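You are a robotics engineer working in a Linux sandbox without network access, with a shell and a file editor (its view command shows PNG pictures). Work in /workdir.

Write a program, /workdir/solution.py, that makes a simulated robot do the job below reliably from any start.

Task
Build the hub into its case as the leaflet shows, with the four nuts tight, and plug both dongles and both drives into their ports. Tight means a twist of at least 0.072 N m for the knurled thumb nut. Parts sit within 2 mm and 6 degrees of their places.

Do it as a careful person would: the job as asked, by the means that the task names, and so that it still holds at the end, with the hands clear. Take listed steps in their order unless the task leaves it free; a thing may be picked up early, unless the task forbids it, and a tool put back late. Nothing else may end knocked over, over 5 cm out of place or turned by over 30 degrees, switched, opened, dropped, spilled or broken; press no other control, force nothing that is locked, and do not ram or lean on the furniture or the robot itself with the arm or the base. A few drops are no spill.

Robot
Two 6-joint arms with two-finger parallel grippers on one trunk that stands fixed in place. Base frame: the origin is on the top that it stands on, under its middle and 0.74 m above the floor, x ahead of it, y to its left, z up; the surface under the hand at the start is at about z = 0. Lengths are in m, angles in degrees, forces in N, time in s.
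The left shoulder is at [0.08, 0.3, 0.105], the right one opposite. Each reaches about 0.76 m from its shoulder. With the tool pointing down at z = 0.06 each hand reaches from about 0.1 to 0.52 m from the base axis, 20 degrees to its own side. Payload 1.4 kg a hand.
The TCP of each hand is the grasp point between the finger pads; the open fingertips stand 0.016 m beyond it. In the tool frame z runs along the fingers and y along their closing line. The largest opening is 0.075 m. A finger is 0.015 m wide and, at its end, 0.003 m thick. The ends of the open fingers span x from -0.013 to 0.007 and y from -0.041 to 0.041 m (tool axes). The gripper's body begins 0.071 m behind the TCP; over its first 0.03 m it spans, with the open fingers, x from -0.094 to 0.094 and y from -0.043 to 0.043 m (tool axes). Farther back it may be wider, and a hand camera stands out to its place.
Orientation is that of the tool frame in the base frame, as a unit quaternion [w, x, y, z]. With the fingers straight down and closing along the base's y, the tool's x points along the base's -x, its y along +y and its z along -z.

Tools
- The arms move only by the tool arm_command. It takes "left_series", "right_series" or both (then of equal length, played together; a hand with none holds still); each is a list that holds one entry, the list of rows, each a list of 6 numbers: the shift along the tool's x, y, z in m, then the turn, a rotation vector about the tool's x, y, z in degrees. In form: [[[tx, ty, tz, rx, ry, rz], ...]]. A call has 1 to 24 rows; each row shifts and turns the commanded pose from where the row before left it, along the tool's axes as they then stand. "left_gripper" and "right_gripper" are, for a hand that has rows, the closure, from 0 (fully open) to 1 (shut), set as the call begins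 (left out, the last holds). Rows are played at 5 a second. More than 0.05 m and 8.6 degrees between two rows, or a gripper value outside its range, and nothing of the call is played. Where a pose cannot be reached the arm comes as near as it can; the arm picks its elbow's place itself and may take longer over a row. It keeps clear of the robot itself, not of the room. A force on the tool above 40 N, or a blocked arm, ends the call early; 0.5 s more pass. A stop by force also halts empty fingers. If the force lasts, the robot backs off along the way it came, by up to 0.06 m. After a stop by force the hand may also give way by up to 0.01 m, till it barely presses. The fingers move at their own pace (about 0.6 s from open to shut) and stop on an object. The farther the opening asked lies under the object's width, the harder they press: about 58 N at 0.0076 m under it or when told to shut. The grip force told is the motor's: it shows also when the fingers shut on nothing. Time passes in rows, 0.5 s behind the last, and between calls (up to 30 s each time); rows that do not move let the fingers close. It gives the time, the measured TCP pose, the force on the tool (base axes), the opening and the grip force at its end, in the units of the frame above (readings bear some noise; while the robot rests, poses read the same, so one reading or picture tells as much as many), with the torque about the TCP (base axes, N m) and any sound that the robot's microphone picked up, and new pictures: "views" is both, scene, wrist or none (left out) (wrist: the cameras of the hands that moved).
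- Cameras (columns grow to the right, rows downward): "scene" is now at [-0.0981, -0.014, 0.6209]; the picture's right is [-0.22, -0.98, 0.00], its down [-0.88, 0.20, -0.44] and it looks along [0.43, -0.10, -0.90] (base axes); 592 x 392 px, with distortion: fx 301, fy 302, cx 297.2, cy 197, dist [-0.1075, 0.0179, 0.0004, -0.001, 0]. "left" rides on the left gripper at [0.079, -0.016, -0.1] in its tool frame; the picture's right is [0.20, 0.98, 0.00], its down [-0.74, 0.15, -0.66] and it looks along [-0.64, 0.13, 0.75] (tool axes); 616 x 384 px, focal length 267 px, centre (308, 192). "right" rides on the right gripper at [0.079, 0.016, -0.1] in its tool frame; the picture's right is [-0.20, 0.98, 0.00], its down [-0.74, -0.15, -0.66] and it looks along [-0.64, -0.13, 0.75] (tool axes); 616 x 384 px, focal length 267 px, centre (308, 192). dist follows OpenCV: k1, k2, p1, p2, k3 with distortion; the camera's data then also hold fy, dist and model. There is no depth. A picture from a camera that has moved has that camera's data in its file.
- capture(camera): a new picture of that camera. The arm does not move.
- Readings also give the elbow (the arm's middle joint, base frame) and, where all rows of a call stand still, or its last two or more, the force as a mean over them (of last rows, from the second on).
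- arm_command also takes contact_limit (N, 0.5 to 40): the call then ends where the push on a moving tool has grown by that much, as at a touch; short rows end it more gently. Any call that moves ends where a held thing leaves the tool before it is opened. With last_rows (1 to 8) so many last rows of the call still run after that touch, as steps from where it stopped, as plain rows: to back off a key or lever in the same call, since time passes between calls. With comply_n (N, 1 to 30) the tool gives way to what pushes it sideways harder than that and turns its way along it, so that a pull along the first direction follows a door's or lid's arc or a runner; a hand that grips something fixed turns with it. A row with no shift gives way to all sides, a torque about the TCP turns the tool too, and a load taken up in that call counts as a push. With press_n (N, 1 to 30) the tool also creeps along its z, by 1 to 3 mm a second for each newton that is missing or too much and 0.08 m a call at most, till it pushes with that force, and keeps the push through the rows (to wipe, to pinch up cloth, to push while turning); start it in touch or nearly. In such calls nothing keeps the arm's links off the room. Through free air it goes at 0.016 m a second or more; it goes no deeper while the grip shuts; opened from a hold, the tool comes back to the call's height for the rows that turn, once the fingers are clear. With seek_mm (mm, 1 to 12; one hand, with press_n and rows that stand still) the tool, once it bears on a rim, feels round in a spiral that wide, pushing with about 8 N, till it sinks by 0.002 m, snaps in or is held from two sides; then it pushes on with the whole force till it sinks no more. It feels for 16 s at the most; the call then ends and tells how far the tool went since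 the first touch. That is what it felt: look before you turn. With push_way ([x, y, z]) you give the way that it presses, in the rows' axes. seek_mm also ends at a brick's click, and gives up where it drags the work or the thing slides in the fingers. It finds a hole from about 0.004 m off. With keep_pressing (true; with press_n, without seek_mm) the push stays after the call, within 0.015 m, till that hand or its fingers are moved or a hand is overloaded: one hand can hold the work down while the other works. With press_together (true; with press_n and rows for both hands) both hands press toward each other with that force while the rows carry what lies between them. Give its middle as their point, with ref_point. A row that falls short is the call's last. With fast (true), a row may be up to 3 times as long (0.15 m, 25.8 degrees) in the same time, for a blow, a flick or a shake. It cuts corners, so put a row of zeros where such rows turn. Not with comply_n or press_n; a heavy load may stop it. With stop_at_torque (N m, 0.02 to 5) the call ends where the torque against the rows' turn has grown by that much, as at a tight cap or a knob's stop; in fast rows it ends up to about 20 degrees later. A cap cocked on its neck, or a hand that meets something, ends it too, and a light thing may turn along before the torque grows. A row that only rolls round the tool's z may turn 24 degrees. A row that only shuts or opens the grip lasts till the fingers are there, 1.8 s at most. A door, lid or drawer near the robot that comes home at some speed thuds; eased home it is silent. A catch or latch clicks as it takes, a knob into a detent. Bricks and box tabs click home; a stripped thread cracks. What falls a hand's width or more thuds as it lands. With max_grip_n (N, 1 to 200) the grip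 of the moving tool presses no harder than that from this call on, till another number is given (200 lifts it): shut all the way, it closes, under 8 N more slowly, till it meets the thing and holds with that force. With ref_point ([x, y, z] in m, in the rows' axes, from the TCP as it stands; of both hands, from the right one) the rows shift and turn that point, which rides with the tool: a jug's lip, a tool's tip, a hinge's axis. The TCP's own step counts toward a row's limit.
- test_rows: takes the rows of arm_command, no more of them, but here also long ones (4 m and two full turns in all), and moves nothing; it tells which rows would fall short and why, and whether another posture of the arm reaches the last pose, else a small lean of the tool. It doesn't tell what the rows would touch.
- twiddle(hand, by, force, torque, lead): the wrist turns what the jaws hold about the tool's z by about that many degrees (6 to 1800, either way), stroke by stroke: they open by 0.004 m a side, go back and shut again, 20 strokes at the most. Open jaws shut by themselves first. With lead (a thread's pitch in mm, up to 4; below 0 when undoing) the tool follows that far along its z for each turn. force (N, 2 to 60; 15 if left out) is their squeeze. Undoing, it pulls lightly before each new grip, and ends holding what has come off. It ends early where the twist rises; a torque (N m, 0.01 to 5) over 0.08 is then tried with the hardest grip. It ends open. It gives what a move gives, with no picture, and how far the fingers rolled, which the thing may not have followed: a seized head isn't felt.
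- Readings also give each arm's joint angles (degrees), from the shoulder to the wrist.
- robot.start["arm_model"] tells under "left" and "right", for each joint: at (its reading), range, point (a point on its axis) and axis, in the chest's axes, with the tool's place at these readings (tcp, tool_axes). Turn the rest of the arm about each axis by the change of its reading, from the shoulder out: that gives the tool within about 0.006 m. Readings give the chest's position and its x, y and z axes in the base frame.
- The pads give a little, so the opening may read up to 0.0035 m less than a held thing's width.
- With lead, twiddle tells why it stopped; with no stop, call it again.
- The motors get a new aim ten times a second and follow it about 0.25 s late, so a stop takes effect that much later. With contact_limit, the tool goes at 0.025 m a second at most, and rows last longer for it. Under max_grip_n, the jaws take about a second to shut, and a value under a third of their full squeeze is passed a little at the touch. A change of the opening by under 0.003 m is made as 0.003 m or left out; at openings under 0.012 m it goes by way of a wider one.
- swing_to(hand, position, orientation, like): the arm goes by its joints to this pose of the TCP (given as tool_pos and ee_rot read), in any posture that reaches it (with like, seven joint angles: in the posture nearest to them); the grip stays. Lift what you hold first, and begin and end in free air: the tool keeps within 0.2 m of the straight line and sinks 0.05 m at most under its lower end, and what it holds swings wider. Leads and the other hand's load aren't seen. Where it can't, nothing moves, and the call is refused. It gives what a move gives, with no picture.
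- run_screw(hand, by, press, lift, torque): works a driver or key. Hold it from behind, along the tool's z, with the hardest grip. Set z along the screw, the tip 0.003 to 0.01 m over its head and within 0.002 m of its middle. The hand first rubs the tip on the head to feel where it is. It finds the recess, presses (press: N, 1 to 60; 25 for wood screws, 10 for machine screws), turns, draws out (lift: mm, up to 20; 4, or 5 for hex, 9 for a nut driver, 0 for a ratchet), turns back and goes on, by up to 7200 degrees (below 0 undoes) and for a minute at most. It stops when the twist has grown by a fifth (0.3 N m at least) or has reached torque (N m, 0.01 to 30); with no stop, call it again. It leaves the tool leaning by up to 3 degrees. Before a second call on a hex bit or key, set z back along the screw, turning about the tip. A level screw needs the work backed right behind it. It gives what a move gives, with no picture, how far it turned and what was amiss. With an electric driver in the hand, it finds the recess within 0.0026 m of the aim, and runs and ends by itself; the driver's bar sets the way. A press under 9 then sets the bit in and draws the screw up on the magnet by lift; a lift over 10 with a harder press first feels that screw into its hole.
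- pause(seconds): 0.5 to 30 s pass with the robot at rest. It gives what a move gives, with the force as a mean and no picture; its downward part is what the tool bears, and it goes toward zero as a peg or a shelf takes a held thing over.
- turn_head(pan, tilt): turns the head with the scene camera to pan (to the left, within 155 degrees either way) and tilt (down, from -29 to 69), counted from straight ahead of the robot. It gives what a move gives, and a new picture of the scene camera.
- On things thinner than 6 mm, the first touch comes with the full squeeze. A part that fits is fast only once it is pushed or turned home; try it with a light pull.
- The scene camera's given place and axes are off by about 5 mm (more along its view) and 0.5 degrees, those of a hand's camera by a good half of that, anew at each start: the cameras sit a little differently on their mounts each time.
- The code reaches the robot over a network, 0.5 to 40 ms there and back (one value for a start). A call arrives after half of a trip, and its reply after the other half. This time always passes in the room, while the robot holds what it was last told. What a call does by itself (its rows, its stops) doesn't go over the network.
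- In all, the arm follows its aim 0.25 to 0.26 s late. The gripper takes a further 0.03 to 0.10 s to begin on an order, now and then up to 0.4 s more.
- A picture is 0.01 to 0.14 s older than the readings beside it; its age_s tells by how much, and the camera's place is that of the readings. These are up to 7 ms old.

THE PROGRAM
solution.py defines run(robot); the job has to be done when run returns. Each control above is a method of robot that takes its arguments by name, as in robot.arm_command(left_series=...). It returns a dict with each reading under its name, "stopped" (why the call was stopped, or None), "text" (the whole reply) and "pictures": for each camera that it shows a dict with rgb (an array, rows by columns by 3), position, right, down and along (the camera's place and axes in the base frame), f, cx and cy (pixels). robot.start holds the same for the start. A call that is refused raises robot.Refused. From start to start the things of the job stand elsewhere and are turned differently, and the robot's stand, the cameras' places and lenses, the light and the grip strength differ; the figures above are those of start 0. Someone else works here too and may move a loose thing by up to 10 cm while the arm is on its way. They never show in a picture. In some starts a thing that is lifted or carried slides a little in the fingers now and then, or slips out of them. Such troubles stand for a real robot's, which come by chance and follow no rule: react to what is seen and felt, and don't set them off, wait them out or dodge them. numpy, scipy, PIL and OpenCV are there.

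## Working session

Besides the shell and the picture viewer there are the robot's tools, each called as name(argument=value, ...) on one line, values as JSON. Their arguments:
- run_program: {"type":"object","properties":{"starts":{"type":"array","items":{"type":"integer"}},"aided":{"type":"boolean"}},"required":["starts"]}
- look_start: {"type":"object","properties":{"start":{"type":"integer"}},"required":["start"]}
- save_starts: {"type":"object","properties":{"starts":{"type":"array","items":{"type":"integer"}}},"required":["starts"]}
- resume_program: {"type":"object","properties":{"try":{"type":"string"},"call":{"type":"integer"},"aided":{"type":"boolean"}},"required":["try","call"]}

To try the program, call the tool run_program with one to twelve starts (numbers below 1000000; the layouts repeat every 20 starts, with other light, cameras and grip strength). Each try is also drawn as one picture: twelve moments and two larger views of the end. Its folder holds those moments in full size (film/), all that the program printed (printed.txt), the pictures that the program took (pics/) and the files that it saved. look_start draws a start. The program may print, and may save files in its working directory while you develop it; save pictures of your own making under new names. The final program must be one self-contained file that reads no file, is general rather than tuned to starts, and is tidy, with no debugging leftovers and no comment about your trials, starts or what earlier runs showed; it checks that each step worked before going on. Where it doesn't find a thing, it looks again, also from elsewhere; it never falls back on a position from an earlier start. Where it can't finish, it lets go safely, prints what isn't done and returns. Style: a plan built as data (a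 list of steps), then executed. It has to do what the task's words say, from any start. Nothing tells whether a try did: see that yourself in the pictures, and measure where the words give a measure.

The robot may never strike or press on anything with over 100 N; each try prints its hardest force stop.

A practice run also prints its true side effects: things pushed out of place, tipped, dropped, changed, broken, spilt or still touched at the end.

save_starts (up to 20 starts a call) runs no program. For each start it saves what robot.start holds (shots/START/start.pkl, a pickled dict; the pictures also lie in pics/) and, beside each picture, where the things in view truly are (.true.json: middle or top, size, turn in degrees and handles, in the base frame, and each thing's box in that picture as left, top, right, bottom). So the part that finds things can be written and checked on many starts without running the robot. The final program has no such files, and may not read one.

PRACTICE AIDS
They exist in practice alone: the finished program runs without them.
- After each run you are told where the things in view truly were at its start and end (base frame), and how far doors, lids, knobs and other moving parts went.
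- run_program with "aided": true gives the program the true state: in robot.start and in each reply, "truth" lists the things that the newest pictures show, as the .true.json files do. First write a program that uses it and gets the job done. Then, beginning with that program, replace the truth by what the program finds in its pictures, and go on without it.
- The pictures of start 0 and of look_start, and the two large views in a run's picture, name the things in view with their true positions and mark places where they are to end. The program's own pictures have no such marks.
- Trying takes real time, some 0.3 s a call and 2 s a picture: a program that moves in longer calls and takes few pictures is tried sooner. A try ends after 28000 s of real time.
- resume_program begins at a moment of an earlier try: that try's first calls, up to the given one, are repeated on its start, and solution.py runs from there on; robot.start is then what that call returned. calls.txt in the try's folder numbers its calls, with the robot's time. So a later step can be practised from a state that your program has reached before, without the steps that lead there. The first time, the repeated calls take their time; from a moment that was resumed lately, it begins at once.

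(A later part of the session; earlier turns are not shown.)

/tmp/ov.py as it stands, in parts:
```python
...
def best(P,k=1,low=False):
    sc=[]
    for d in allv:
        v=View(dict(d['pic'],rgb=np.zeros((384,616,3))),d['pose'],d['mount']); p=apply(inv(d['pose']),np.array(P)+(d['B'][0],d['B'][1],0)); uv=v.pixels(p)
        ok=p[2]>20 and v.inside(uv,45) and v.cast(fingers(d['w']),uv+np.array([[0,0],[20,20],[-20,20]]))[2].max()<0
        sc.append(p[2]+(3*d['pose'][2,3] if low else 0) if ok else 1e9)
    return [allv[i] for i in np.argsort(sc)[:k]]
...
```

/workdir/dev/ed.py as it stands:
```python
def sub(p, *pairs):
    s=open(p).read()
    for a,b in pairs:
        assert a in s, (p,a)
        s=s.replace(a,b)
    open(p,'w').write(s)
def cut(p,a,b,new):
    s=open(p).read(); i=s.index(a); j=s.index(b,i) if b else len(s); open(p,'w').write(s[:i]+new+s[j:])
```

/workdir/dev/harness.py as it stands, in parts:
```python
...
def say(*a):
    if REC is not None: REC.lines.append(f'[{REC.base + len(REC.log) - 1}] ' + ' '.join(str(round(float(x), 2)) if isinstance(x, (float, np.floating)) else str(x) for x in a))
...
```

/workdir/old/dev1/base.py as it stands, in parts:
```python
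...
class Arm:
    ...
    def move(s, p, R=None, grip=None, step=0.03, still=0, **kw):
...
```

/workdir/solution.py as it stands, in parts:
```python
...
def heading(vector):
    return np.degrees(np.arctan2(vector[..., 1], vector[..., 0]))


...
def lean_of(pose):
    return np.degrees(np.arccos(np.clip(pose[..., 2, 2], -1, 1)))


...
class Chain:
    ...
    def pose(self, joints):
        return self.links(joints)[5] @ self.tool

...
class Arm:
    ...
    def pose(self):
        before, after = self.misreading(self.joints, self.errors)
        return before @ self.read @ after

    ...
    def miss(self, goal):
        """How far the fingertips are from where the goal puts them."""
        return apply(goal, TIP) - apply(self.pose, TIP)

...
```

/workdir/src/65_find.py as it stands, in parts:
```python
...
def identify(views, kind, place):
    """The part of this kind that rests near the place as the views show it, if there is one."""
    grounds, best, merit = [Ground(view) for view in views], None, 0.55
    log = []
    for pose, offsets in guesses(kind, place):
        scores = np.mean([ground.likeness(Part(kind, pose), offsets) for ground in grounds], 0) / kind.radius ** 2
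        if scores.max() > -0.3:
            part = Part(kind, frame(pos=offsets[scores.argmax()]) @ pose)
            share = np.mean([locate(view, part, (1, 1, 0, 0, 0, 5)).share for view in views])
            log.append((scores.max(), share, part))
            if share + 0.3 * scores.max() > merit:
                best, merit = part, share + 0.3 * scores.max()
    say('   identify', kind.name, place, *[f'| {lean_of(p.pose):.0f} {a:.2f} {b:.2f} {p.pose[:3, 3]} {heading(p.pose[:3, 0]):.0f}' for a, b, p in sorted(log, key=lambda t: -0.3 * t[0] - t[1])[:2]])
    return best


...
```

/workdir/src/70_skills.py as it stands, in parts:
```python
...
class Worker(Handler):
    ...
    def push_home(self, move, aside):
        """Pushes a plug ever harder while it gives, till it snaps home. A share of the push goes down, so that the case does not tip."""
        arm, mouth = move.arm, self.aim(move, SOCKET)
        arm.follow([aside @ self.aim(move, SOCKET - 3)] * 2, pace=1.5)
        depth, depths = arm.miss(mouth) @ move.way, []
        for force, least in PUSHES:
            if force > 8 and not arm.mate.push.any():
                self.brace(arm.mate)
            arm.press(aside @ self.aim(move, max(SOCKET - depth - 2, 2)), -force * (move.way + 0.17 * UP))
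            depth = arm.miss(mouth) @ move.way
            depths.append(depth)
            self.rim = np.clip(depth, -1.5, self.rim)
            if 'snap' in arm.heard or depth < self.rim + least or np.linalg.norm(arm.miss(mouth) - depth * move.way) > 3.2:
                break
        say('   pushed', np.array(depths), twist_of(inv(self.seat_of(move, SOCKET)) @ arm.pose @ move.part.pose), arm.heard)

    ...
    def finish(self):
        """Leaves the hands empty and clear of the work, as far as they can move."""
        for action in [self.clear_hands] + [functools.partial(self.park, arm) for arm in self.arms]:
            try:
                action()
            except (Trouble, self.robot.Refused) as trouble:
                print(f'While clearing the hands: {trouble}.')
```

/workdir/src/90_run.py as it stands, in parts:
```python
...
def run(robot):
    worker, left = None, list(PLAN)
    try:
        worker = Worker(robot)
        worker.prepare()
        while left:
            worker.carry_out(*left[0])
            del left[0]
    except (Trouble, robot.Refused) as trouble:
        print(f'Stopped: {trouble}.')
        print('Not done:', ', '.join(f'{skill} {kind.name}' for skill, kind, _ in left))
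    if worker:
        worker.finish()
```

```bash
cd /workdir && cat > /tmp/e.py <<'EOF'
exec(open('/workdir/dev/ed.py').read())
sub('src/65_find.py',
 ("    log = []\n", ""),
 ("            log.append((scores.max(), share, part))\n", ""))
cut('src/65_find.py', "    say('   identify'", "    return best\n",
 "    say('   identify', kind.name, place, merit, *([lean_of(best.pose), best.pose[:3, 3], heading(best.pose[:3, 0])] if best else []))\n")
sub('src/70_skills.py',
 ("        depth, depths = arm.miss(mouth) @ move.way, []\n", "        depth = arm.miss(mouth) @ move.way\n"),
 ("            depths.append(depth)\n", "            say('    push', force, depth)\n"),
 ("say('   pushed', np.array(depths), ", "say('   pushed', depth, "))
for f in ('src/65_find.py', 'src/70_skills.py'):
    s = open(f).read().rstrip('\n') + '\n\n\n'; open(f, 'w').write(s)
sub('src/90_run.py',
 ("    except (Trouble, robot.Refused) as trouble:\n", "    except Exception as trouble:\n"))
sub('src/70_skills.py',
 ("            except (Trouble, self.robot.Refused) as trouble:\n", "            except Exception as trouble:\n"))
s = open('src/90_run.py').read().rstrip('\n') + '\n'; open('src/90_run.py', 'w').write(s)
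EOF
python /tmp/e.py
cat > dev/build.sh <<'EOF'
#!/bin/bash
# dev/build.sh [final | extra dev files ...]
cd /workdir
if [ "$1" = final ]; then cat src/*.py | grep -v '^ *say(' > solution.py; else cat src/*.py <(echo; echo) dev/harness.py "$@" > solution.py; fi
python -m py_compile solution.py && wc -l solution.py
EOF
dev/build.sh final; grep -n "say\|print" solution.py; python -m pyflakes solution.py 2>&1 | head; dev/build.sh; cat src/10_solids.py src/30_view.py
```

```text
1774 solution.py
1741:                print(f'While clearing the hands: {trouble}.')
1771:        print(f'Stopped: {trouble}.')
1772:        print('Not done:', ', '.join(f'{skill} {kind.name}' for skill, kind, _ in left))
python3.13: No module named pyflakes
1900 solution.py
# ---------------------------------------------------------------- shapes


class Solid:
    """A convex piece of one colour. A piece that is not `sharp` only hides others and takes up room."""

    def __init__(self, points, colour, top=None, bottom=None, sharp=True):
        points = np.asarray(points, float)
        hull = ConvexHull(points)
        planes, face = np.unique(np.round(hull.equations, 6) + 0.0, axis=0, return_inverse=True)
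        self.points, self.planes, self.sharp = points[hull.vertices], planes, sharp
        self.colours = np.tile(np.array(colour, float), (len(planes), 1))
        for way, paint in ((1, top), (-1, bottom)):
            if paint is not None:
                self.colours[way * planes[:, 2] > 0.99] = paint
        edges = np.array([(*np.delete(hull.simplices[i], k), face[i], face[j])
                          for i, beside in enumerate(hull.neighbors) for k, j in enumerate(beside) if face[i] < face[j]])
        self.ends, self.sides = points[edges[:, :2]], edges[:, 2:]
        self.painted = np.any(self.colours[self.sides[:, 0]] != self.colours[self.sides[:, 1]], axis=1)

    def cast(self, origin, rays):
        """Depth at which each ray enters (inf for a miss), and the colour there."""
        height = self.planes[:, :3] @ origin + self.planes[:, 3]
        slope = rays @ self.planes[:, :3].T
        slope[slope == 0] = 1e-12
        depth = -height / slope
        enter = np.where(slope < 0, depth, -np.inf)
        face, near = enter.argmax(1), enter.max(1)
        far = np.where(slope > 0, depth, np.inf).min(1)
        return np.where((near < far) & (near > 0), near, np.inf), self.colours[face]

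    def moved(self, pose):
        other = copy.copy(self)
        other.points, other.ends, other.planes = apply(pose, self.points), apply(pose, self.ends), self.planes @ inv(pose)
        return other

    def dotted(self, spacing):
        """Points along all edges."""
        points = np.vstack([np.linspace(a, b, int(np.linalg.norm(b - a) / spacing) + 2) for a, b in self.ends])
        return points[np.unique(np.round(points / spacing * 2), axis=0, return_index=True)[1]]


def prism(outline, low, high, colour, **style):
    return Solid([(x, y, z) for x, y in outline for z in (low, high)], colour, **style)


def box(xs, ys, zs, colour, **style):
    return Solid(list(itertools.product(xs, ys, zs)), colour, **style)


def soft_box(xs, ys, zs, radius, colour):
    """A box whose edges are rounded off."""
    corners, middle = np.array(list(itertools.product(xs, ys, zs)), float), np.mean([xs, ys, zs], 1)
    return Solid([corner + np.sign(middle - corner) * 0.62 * radius * inset for corner in corners for inset in 1 - np.eye(3)], colour)


def ring(radius, x=0.0, y=0.0, count=24):
    angles = np.arange(count) * 2 * np.pi / count
    return np.c_[x + radius * np.cos(angles), y + radius * np.sin(angles)]


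def rounded(half, radius):
    return np.vstack([ring(radius, x, y, 16) for x, y in itertools.product((radius - half, half - radius), repeat=2)])


class Body:
    """Solids that move together, with their pose in the world or, if `held`, in the tool frame."""

    def __init__(self, solids, pose=np.eye(4), held=False):
        self.solids, self.pose, self.held = solids, pose, held



# ---------------------------------------------------------------- pictures


def tone(rgb):
    """Log brightness and two log colour ratios: their differences do not depend on the light."""
    logs = np.log(np.asarray(rgb, np.float32) + 12)
    return np.stack([logs.mean(-1), logs[..., 0] - logs[..., 1], logs[..., 2] - logs[..., 1]], -1)


GAMMA = 2.0
TONE_TRUST = 1 / np.array([0.3, 0.12, 0.12]) ** 2


class Outline:
    """Points on the visible edges of bodies, each with the change of tone expected across it."""

    def __init__(self, owner, points, along, contrast, side):
        self.owner, self.points, self.along, self.contrast, self.side = owner, points, along, contrast, side

    def pick(self, keep):
        return Outline(*(field[keep] for field in (self.owner, self.points, self.along, self.contrast, self.side)))


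class View:
    """One picture, with the camera's pose in the world and (for a hand camera) on its tool."""

    def __init__(self, picture, pose=None, mount=None):
        self.rgb = np.asarray(picture['rgb'], np.float32)
        self.size = np.array(self.rgb.shape[1::-1])
        self.focal = np.array([picture['f'], picture.get('fy', picture['f'])])
        self.centre = np.array([picture['cx'], picture['cy']]) - 0.5
        if np.any(picture.get('dist', 0)):
            lens = np.array([[self.focal[0], 0, self.centre[0]], [0, self.focal[1], self.centre[1]], [0, 0, 1]])
            self.rgb = cv2.undistort(self.rgb, lens, np.array(picture['dist'], float))
        axes = Rotation.from_matrix(np.c_[picture['right'], picture['down'], picture['along']]).as_matrix()
        self.given = frame(axes, 1000 * np.array(picture['position']))
        self.pose = self.given if pose is None else pose
        self.mount, self.placed, self.bodies = mount, False, []

    def relative(self, body):
        return inv(self.mount if body.held else self.pose) @ body.pose

    def pixels(self, points):
        return points[..., :2] / np.maximum(points[..., 2:], 1e-3) * self.focal + self.centre

    def rays(self, pixels):
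        return np.concatenate([(pixels - self.centre) / self.focal, np.ones(pixels.shape[:-1] + (1,))], -1)

    def on_level(self, pixels, height):
        """Where the pixels' rays meet a level plane."""
        rays = self.rays(pixels) @ self.pose[:3, :3].T
        return self.pose[:3, 3] + rays * (height - self.pose[2, 3]) / np.minimum(rays[..., 2:], -1e-6)

    def inside(self, pixels, margin=0):
        return np.all((pixels >= margin) & (pixels <= self.size - 1 - margin), axis=-1)

    def sample(self, pixels, image=None):
        pixels = pixels.astype(np.float32)
        image = self.rgb if image is None else image
        return cv2.remap(image, pixels[..., 0], pixels[..., 1], cv2.INTER_LINEAR, borderMode=cv2.BORDER_REPLICATE)

    def cast(self, bodies, pixels):
        """Depth, colour and index of the body that the model shows at each pixel."""
        depth, colour, owner = np.full(len(pixels), np.inf), np.zeros((len(pixels), 3)), np.full(len(pixels), -1)
        rays, (u, v) = self.rays(pixels), pixels.T.copy()
        for index, body in enumerate(bodies):
            pose = self.relative(body)
            origin = inv(pose)[:3, 3]
            for solid in body.solids:
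                corners = apply(pose, solid.points)
                if corners[:, 2].max() < 1:
                    continue
                near = np.arange(len(pixels))
                if corners[:, 2].min() > 1:
                    spots = self.pixels(corners)
                    (left, top), (right, bottom) = spots.min(0), spots.max(0)
                    near = np.flatnonzero((u >= left) & (u <= right) & (v >= top) & (v <= bottom))
                if len(near):
                    found, paint = solid.cast(origin, rays[near] @ pose[:3, :3])
                    nearer = found < depth[near]
                    near = near[nearer]
                    depth[near], colour[near], owner[near] = found[nearer], paint[nearer], index
        return depth, colour, owner

    def outline(self, bodies, wanted, spacing=3.0, gap=2.0):
        """The edges of the `wanted` bodies that should show clearly, given all `bodies`."""
        parts = []
        for index, body in enumerate(bodies):
            if body not in wanted:
                continue
            pose = self.relative(body)
            origin = inv(pose)[:3, 3]
            ends = []
            for solid in body.solids:
                if solid.sharp:
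                    front = (solid.planes[:, :3] @ origin + solid.planes[:, 3] > 0)[solid.sides]
                    ends.append(solid.ends[(front[:, 0] != front[:, 1]) | (front.all(1) & solid.painted)])
            if not ends:
                continue
            ends = np.concatenate(ends)
            along = ends[:, 1] - ends[:, 0]
            cuts = np.ceil(np.linalg.norm(along, axis=1) / 12).astype(int)
            edge = np.repeat(np.arange(len(ends)), cuts)
            along = along[edge] / cuts[edge, None]
            first = ends[edge, 0] + along * (np.arange(len(edge)) - (np.cumsum(cuts) - cuts)[edge])[:, None]
            a, b = apply(pose, first), apply(pose, first + along)
            length = np.linalg.norm(self.pixels(a) - self.pixels(b), axis=1)
            length *= (np.minimum(a[:, 2], b[:, 2]) > 15) & self.inside(self.pixels((a + b) / 2), -40)
            total = np.cumsum(length)
            marks = np.arange(spacing / 2, total[-1], spacing)
            edge = np.searchsorted(total, marks)
            points = first[edge] + along[edge] * (1 - (total[edge] - marks) / length[edge])[:, None]
            parts.append((np.full(len(edge), index), points, unit(along[edge])))
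        if not parts:
            parts = [(np.zeros(0, int), np.zeros((0, 3)), np.zeros((0, 3)))]
        owner, points, along = (np.concatenate(field) for field in zip(*parts))
        line = Outline(owner, points, along, np.zeros((len(owner), 3)), np.ones(len(owner)))
        spots, normals, placed = self.place(bodies, line)
        offsets = np.array([-gap, -0.3, 0.3, gap])
        probes = spots[:, None] + offsets[:, None] * normals[:, None]
        depth, colour, _ = self.cast(bodies, probes.reshape(-1, 2))
        depth, colour = depth.reshape(-1, 4) - placed[:, 2:], colour.reshape(-1, 4, 3)
        line.contrast = tone(colour[:, 2]) - tone(colour[:, 1])
        line.side = np.where(np.abs(depth[:, 1]) < np.abs(depth[:, 2]), 1.0, -1.0)
        seen = (depth[:, 1:3].min(1) > -1.5) & (np.abs(depth[:, 1:3]).min(1) < 2.5) & np.isfinite(depth).all(1)
        clean = np.all((colour[:, 0] == colour[:, 1]) & (colour[:, 2] == colour[:, 3]), axis=1)
        return line.pick(seen & clean & (line.contrast ** 2 @ TONE_TRUST > 1.35) & self.inside(spots, 3))

    def place(self, bodies, line):
        """Where the outline's points fall in the picture, the normals there, and the points in camera axes."""
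        poses = np.array([self.relative(body) for body in bodies])[line.owner]
        points = np.einsum('nij,nj->ni', poses[:, :3, :3], line.points) + poses[:, :3, 3]
        spots = self.pixels(points)
        tangent = unit(self.pixels(points + 0.1 * np.einsum('nij,nj->ni', poses[:, :3, :3], line.along)) - spots)
        return spots, tangent[:, ::-1] * (1, -1), points

    def edges(self, spots, normals, contrast, reach):
        """How far along each normal the expected edge lies, and how clear it is (0 to 1)."""
        if not len(spots):
            return np.zeros(0), np.zeros(0)
        steps = np.arange(-reach - 3, reach + 3.01, 0.5)
        probes = spots[:, None] + steps[:, None] * normals[:, None]
        aside = (normals[:, ::-1] * (0.7, -0.7))[:, None]
        profile = (self.sample(probes - aside) + self.sample(probes + aside)) / 2
        tones = tone(profile)
        change = tones[:, 8:-4] - tones[:, 4:-8]
        match = np.einsum('nsk,nk->ns', change, contrast * TONE_TRUST) / (contrast ** 2 @ TONE_TRUST)[:, None]
        peak = np.zeros(match.shape, bool)
        peak[:, 1:-1] = (match[:, 1:-1] >= match[:, :-2]) & (match[:, 1:-1] > match[:, 2:])
        merit = np.clip(match, 0, 0.6) * peak * np.exp(-0.5 * (steps[6:-6] / reach) ** 2)
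        best, rows = merit.argmax(1), np.arange(len(spots))
        window = np.maximum(profile[rows[:, None], best[:, None] + np.arange(2, 11)], 0) ** GAMMA
        slope = np.einsum('nsk,nk->ns', np.diff(window, axis=1), window[:, -2] - window[:, 1])
        slope = np.maximum(slope - 0.2 * slope.max(1, keepdims=True), 0) + 1e-9
        offset = steps[best + 6] + slope @ np.arange(-1.75, 2, 0.5) / slope.sum(1)
        clear = np.clip(match[rows, best] * peak[rows, best] / 0.3 - 0.4, 0, 1)
        return offset, clear * self.inside(spots + offset[:, None] * normals, 2)

    def agreement(self, spots, normals, contrast, blur):
        """How well the picture shows the expected edges at spots (trials by points), up to 1 for each."""
        tones = tone(cv2.GaussianBlur(self.rgb, (0, 0), blur))
        change = self.sample(spots + 1.7 * blur * normals, tones) - self.sample(spots - 1.7 * blur * normals, tones)
        match = np.einsum('tnk,nk->tn', change, contrast * TONE_TRUST) / (contrast ** 2 @ TONE_TRUST)
        return np.clip(match / 0.6, -0.3, 1) * self.inside(spots, 2)


class Fit:
    """Moves the view or bodies until the outlines of the `wanted` bodies lie on the edges in the picture.

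    `free` maps each thing that may move to how far it may be off: six deviations along and about its own
    axes, or several mixtures of these as columns. `values` holds the moves found, in units of these deviations.
    """

    def __init__(self, view, bodies, wanted, free, reaches=(3, 2, 1.5), search=(), spacing=3.0, gap=1.5):
        self.view, self.bodies, self.wanted, self.gap = view, bodies, wanted, gap
        self.poses = {thing: thing.pose for thing in free}
        self.roots = [spread if np.ndim(spread) == 2 else np.diag(spread)[:, np.flatnonzero(spread)] for spread in free.values()]
        self.values = np.zeros(sum(root.shape[1] for root in self.roots))
        if search:
            self.search(search)
        for reach in reaches:
            self.refine(reach, spacing)

    def put(self, values):
        first = 0
        for (thing, pose), root in zip(self.poses.items(), self.roots):
            thing.pose = pose @ twist(root @ values[first:first + root.shape[1]])
            first += root.shape[1]

    def undo(self):
        self.put(0 * self.values)

    def linearise(self, spacing):
        """The outline, its spots and normals in the picture, and how the spots move with the values."""
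        line = self.view.outline(self.bodies, self.wanted, spacing, self.gap)
        spots, normals, _ = self.view.place(self.bodies, line)
        slopes = np.zeros((len(self.values),) + spots.shape)
        for k, nudge in enumerate(0.01 * np.eye(len(self.values))):
            self.put(self.values + nudge)
            slopes[k] = (self.view.place(self.bodies, line)[0] - spots) / 0.01
        self.put(self.values)
        return line, spots, normals, slopes

    def search(self, blurs, trials=3000):
        """Tries many values, ever closer round the best ones, on ever sharper pictures."""
        line, spots, normals, slopes = self.linearise(2.0)
        if not len(spots):
            return
        some = slice(None, None, len(spots) // 150 + 1)
        spots, normals, contrast, slopes = spots[some], normals[some], line.contrast[some], slopes[:, some]
        effect, ways = np.linalg.eigh(np.einsum('ank,bnk->ab', slopes, slopes) / len(spots))
        dice, best, stride = np.random.default_rng(0), np.zeros((1, len(effect))), np.full(len(effect), 1.3)
        for blur in blurs:
            tried = best[dice.integers(len(best), size=trials)] + (dice.normal(size=(trials, len(effect))) * stride) @ ways.T
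            tried = np.vstack([best, tried])
            score = self.view.agreement(spots + np.tensordot(tried, slopes, 1), normals, contrast, blur).mean(1)
            best = tried[np.argsort(0.004 * (tried ** 2).sum(1) - score)[:12]]
            stride = np.minimum(0.5, 0.6 * blur / np.sqrt(np.abs(effect) + 1e-9))
        self.values = best[0]
        self.put(self.values)

    def refine(self, reach, spacing):
        line, spots, normals, slopes = self.linearise(spacing)
        offset, clear = self.view.edges(spots, normals, line.contrast, reach)
        slopes = np.einsum('ank,nk->na', slopes, normals)
        step = np.zeros(len(self.values))
        for scale in np.geomspace(reach, max(reach / 4, 0.45), 6):
            weight = clear / (1 + ((offset - slopes @ step) / scale) ** 2) ** 2 / 0.5 ** 2 * spacing / 3
            information = (slopes.T * weight) @ slopes + np.eye(len(step))
            step = np.linalg.solve(information, (slopes.T * weight) @ offset - self.values)
        self.values, self.covariance = self.values + step, np.linalg.inv(information)
        self.put(self.values)
        self.owner, self.good = line.owner, (np.abs(offset - slopes @ step) < 0.8) & (clear > 0.3)
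        self.share = self.good.sum() / (len(self.good) + 3)
        self.holds = self.share >= min(0.4, 0.2 + 20 / (len(self.good) + 3))
```

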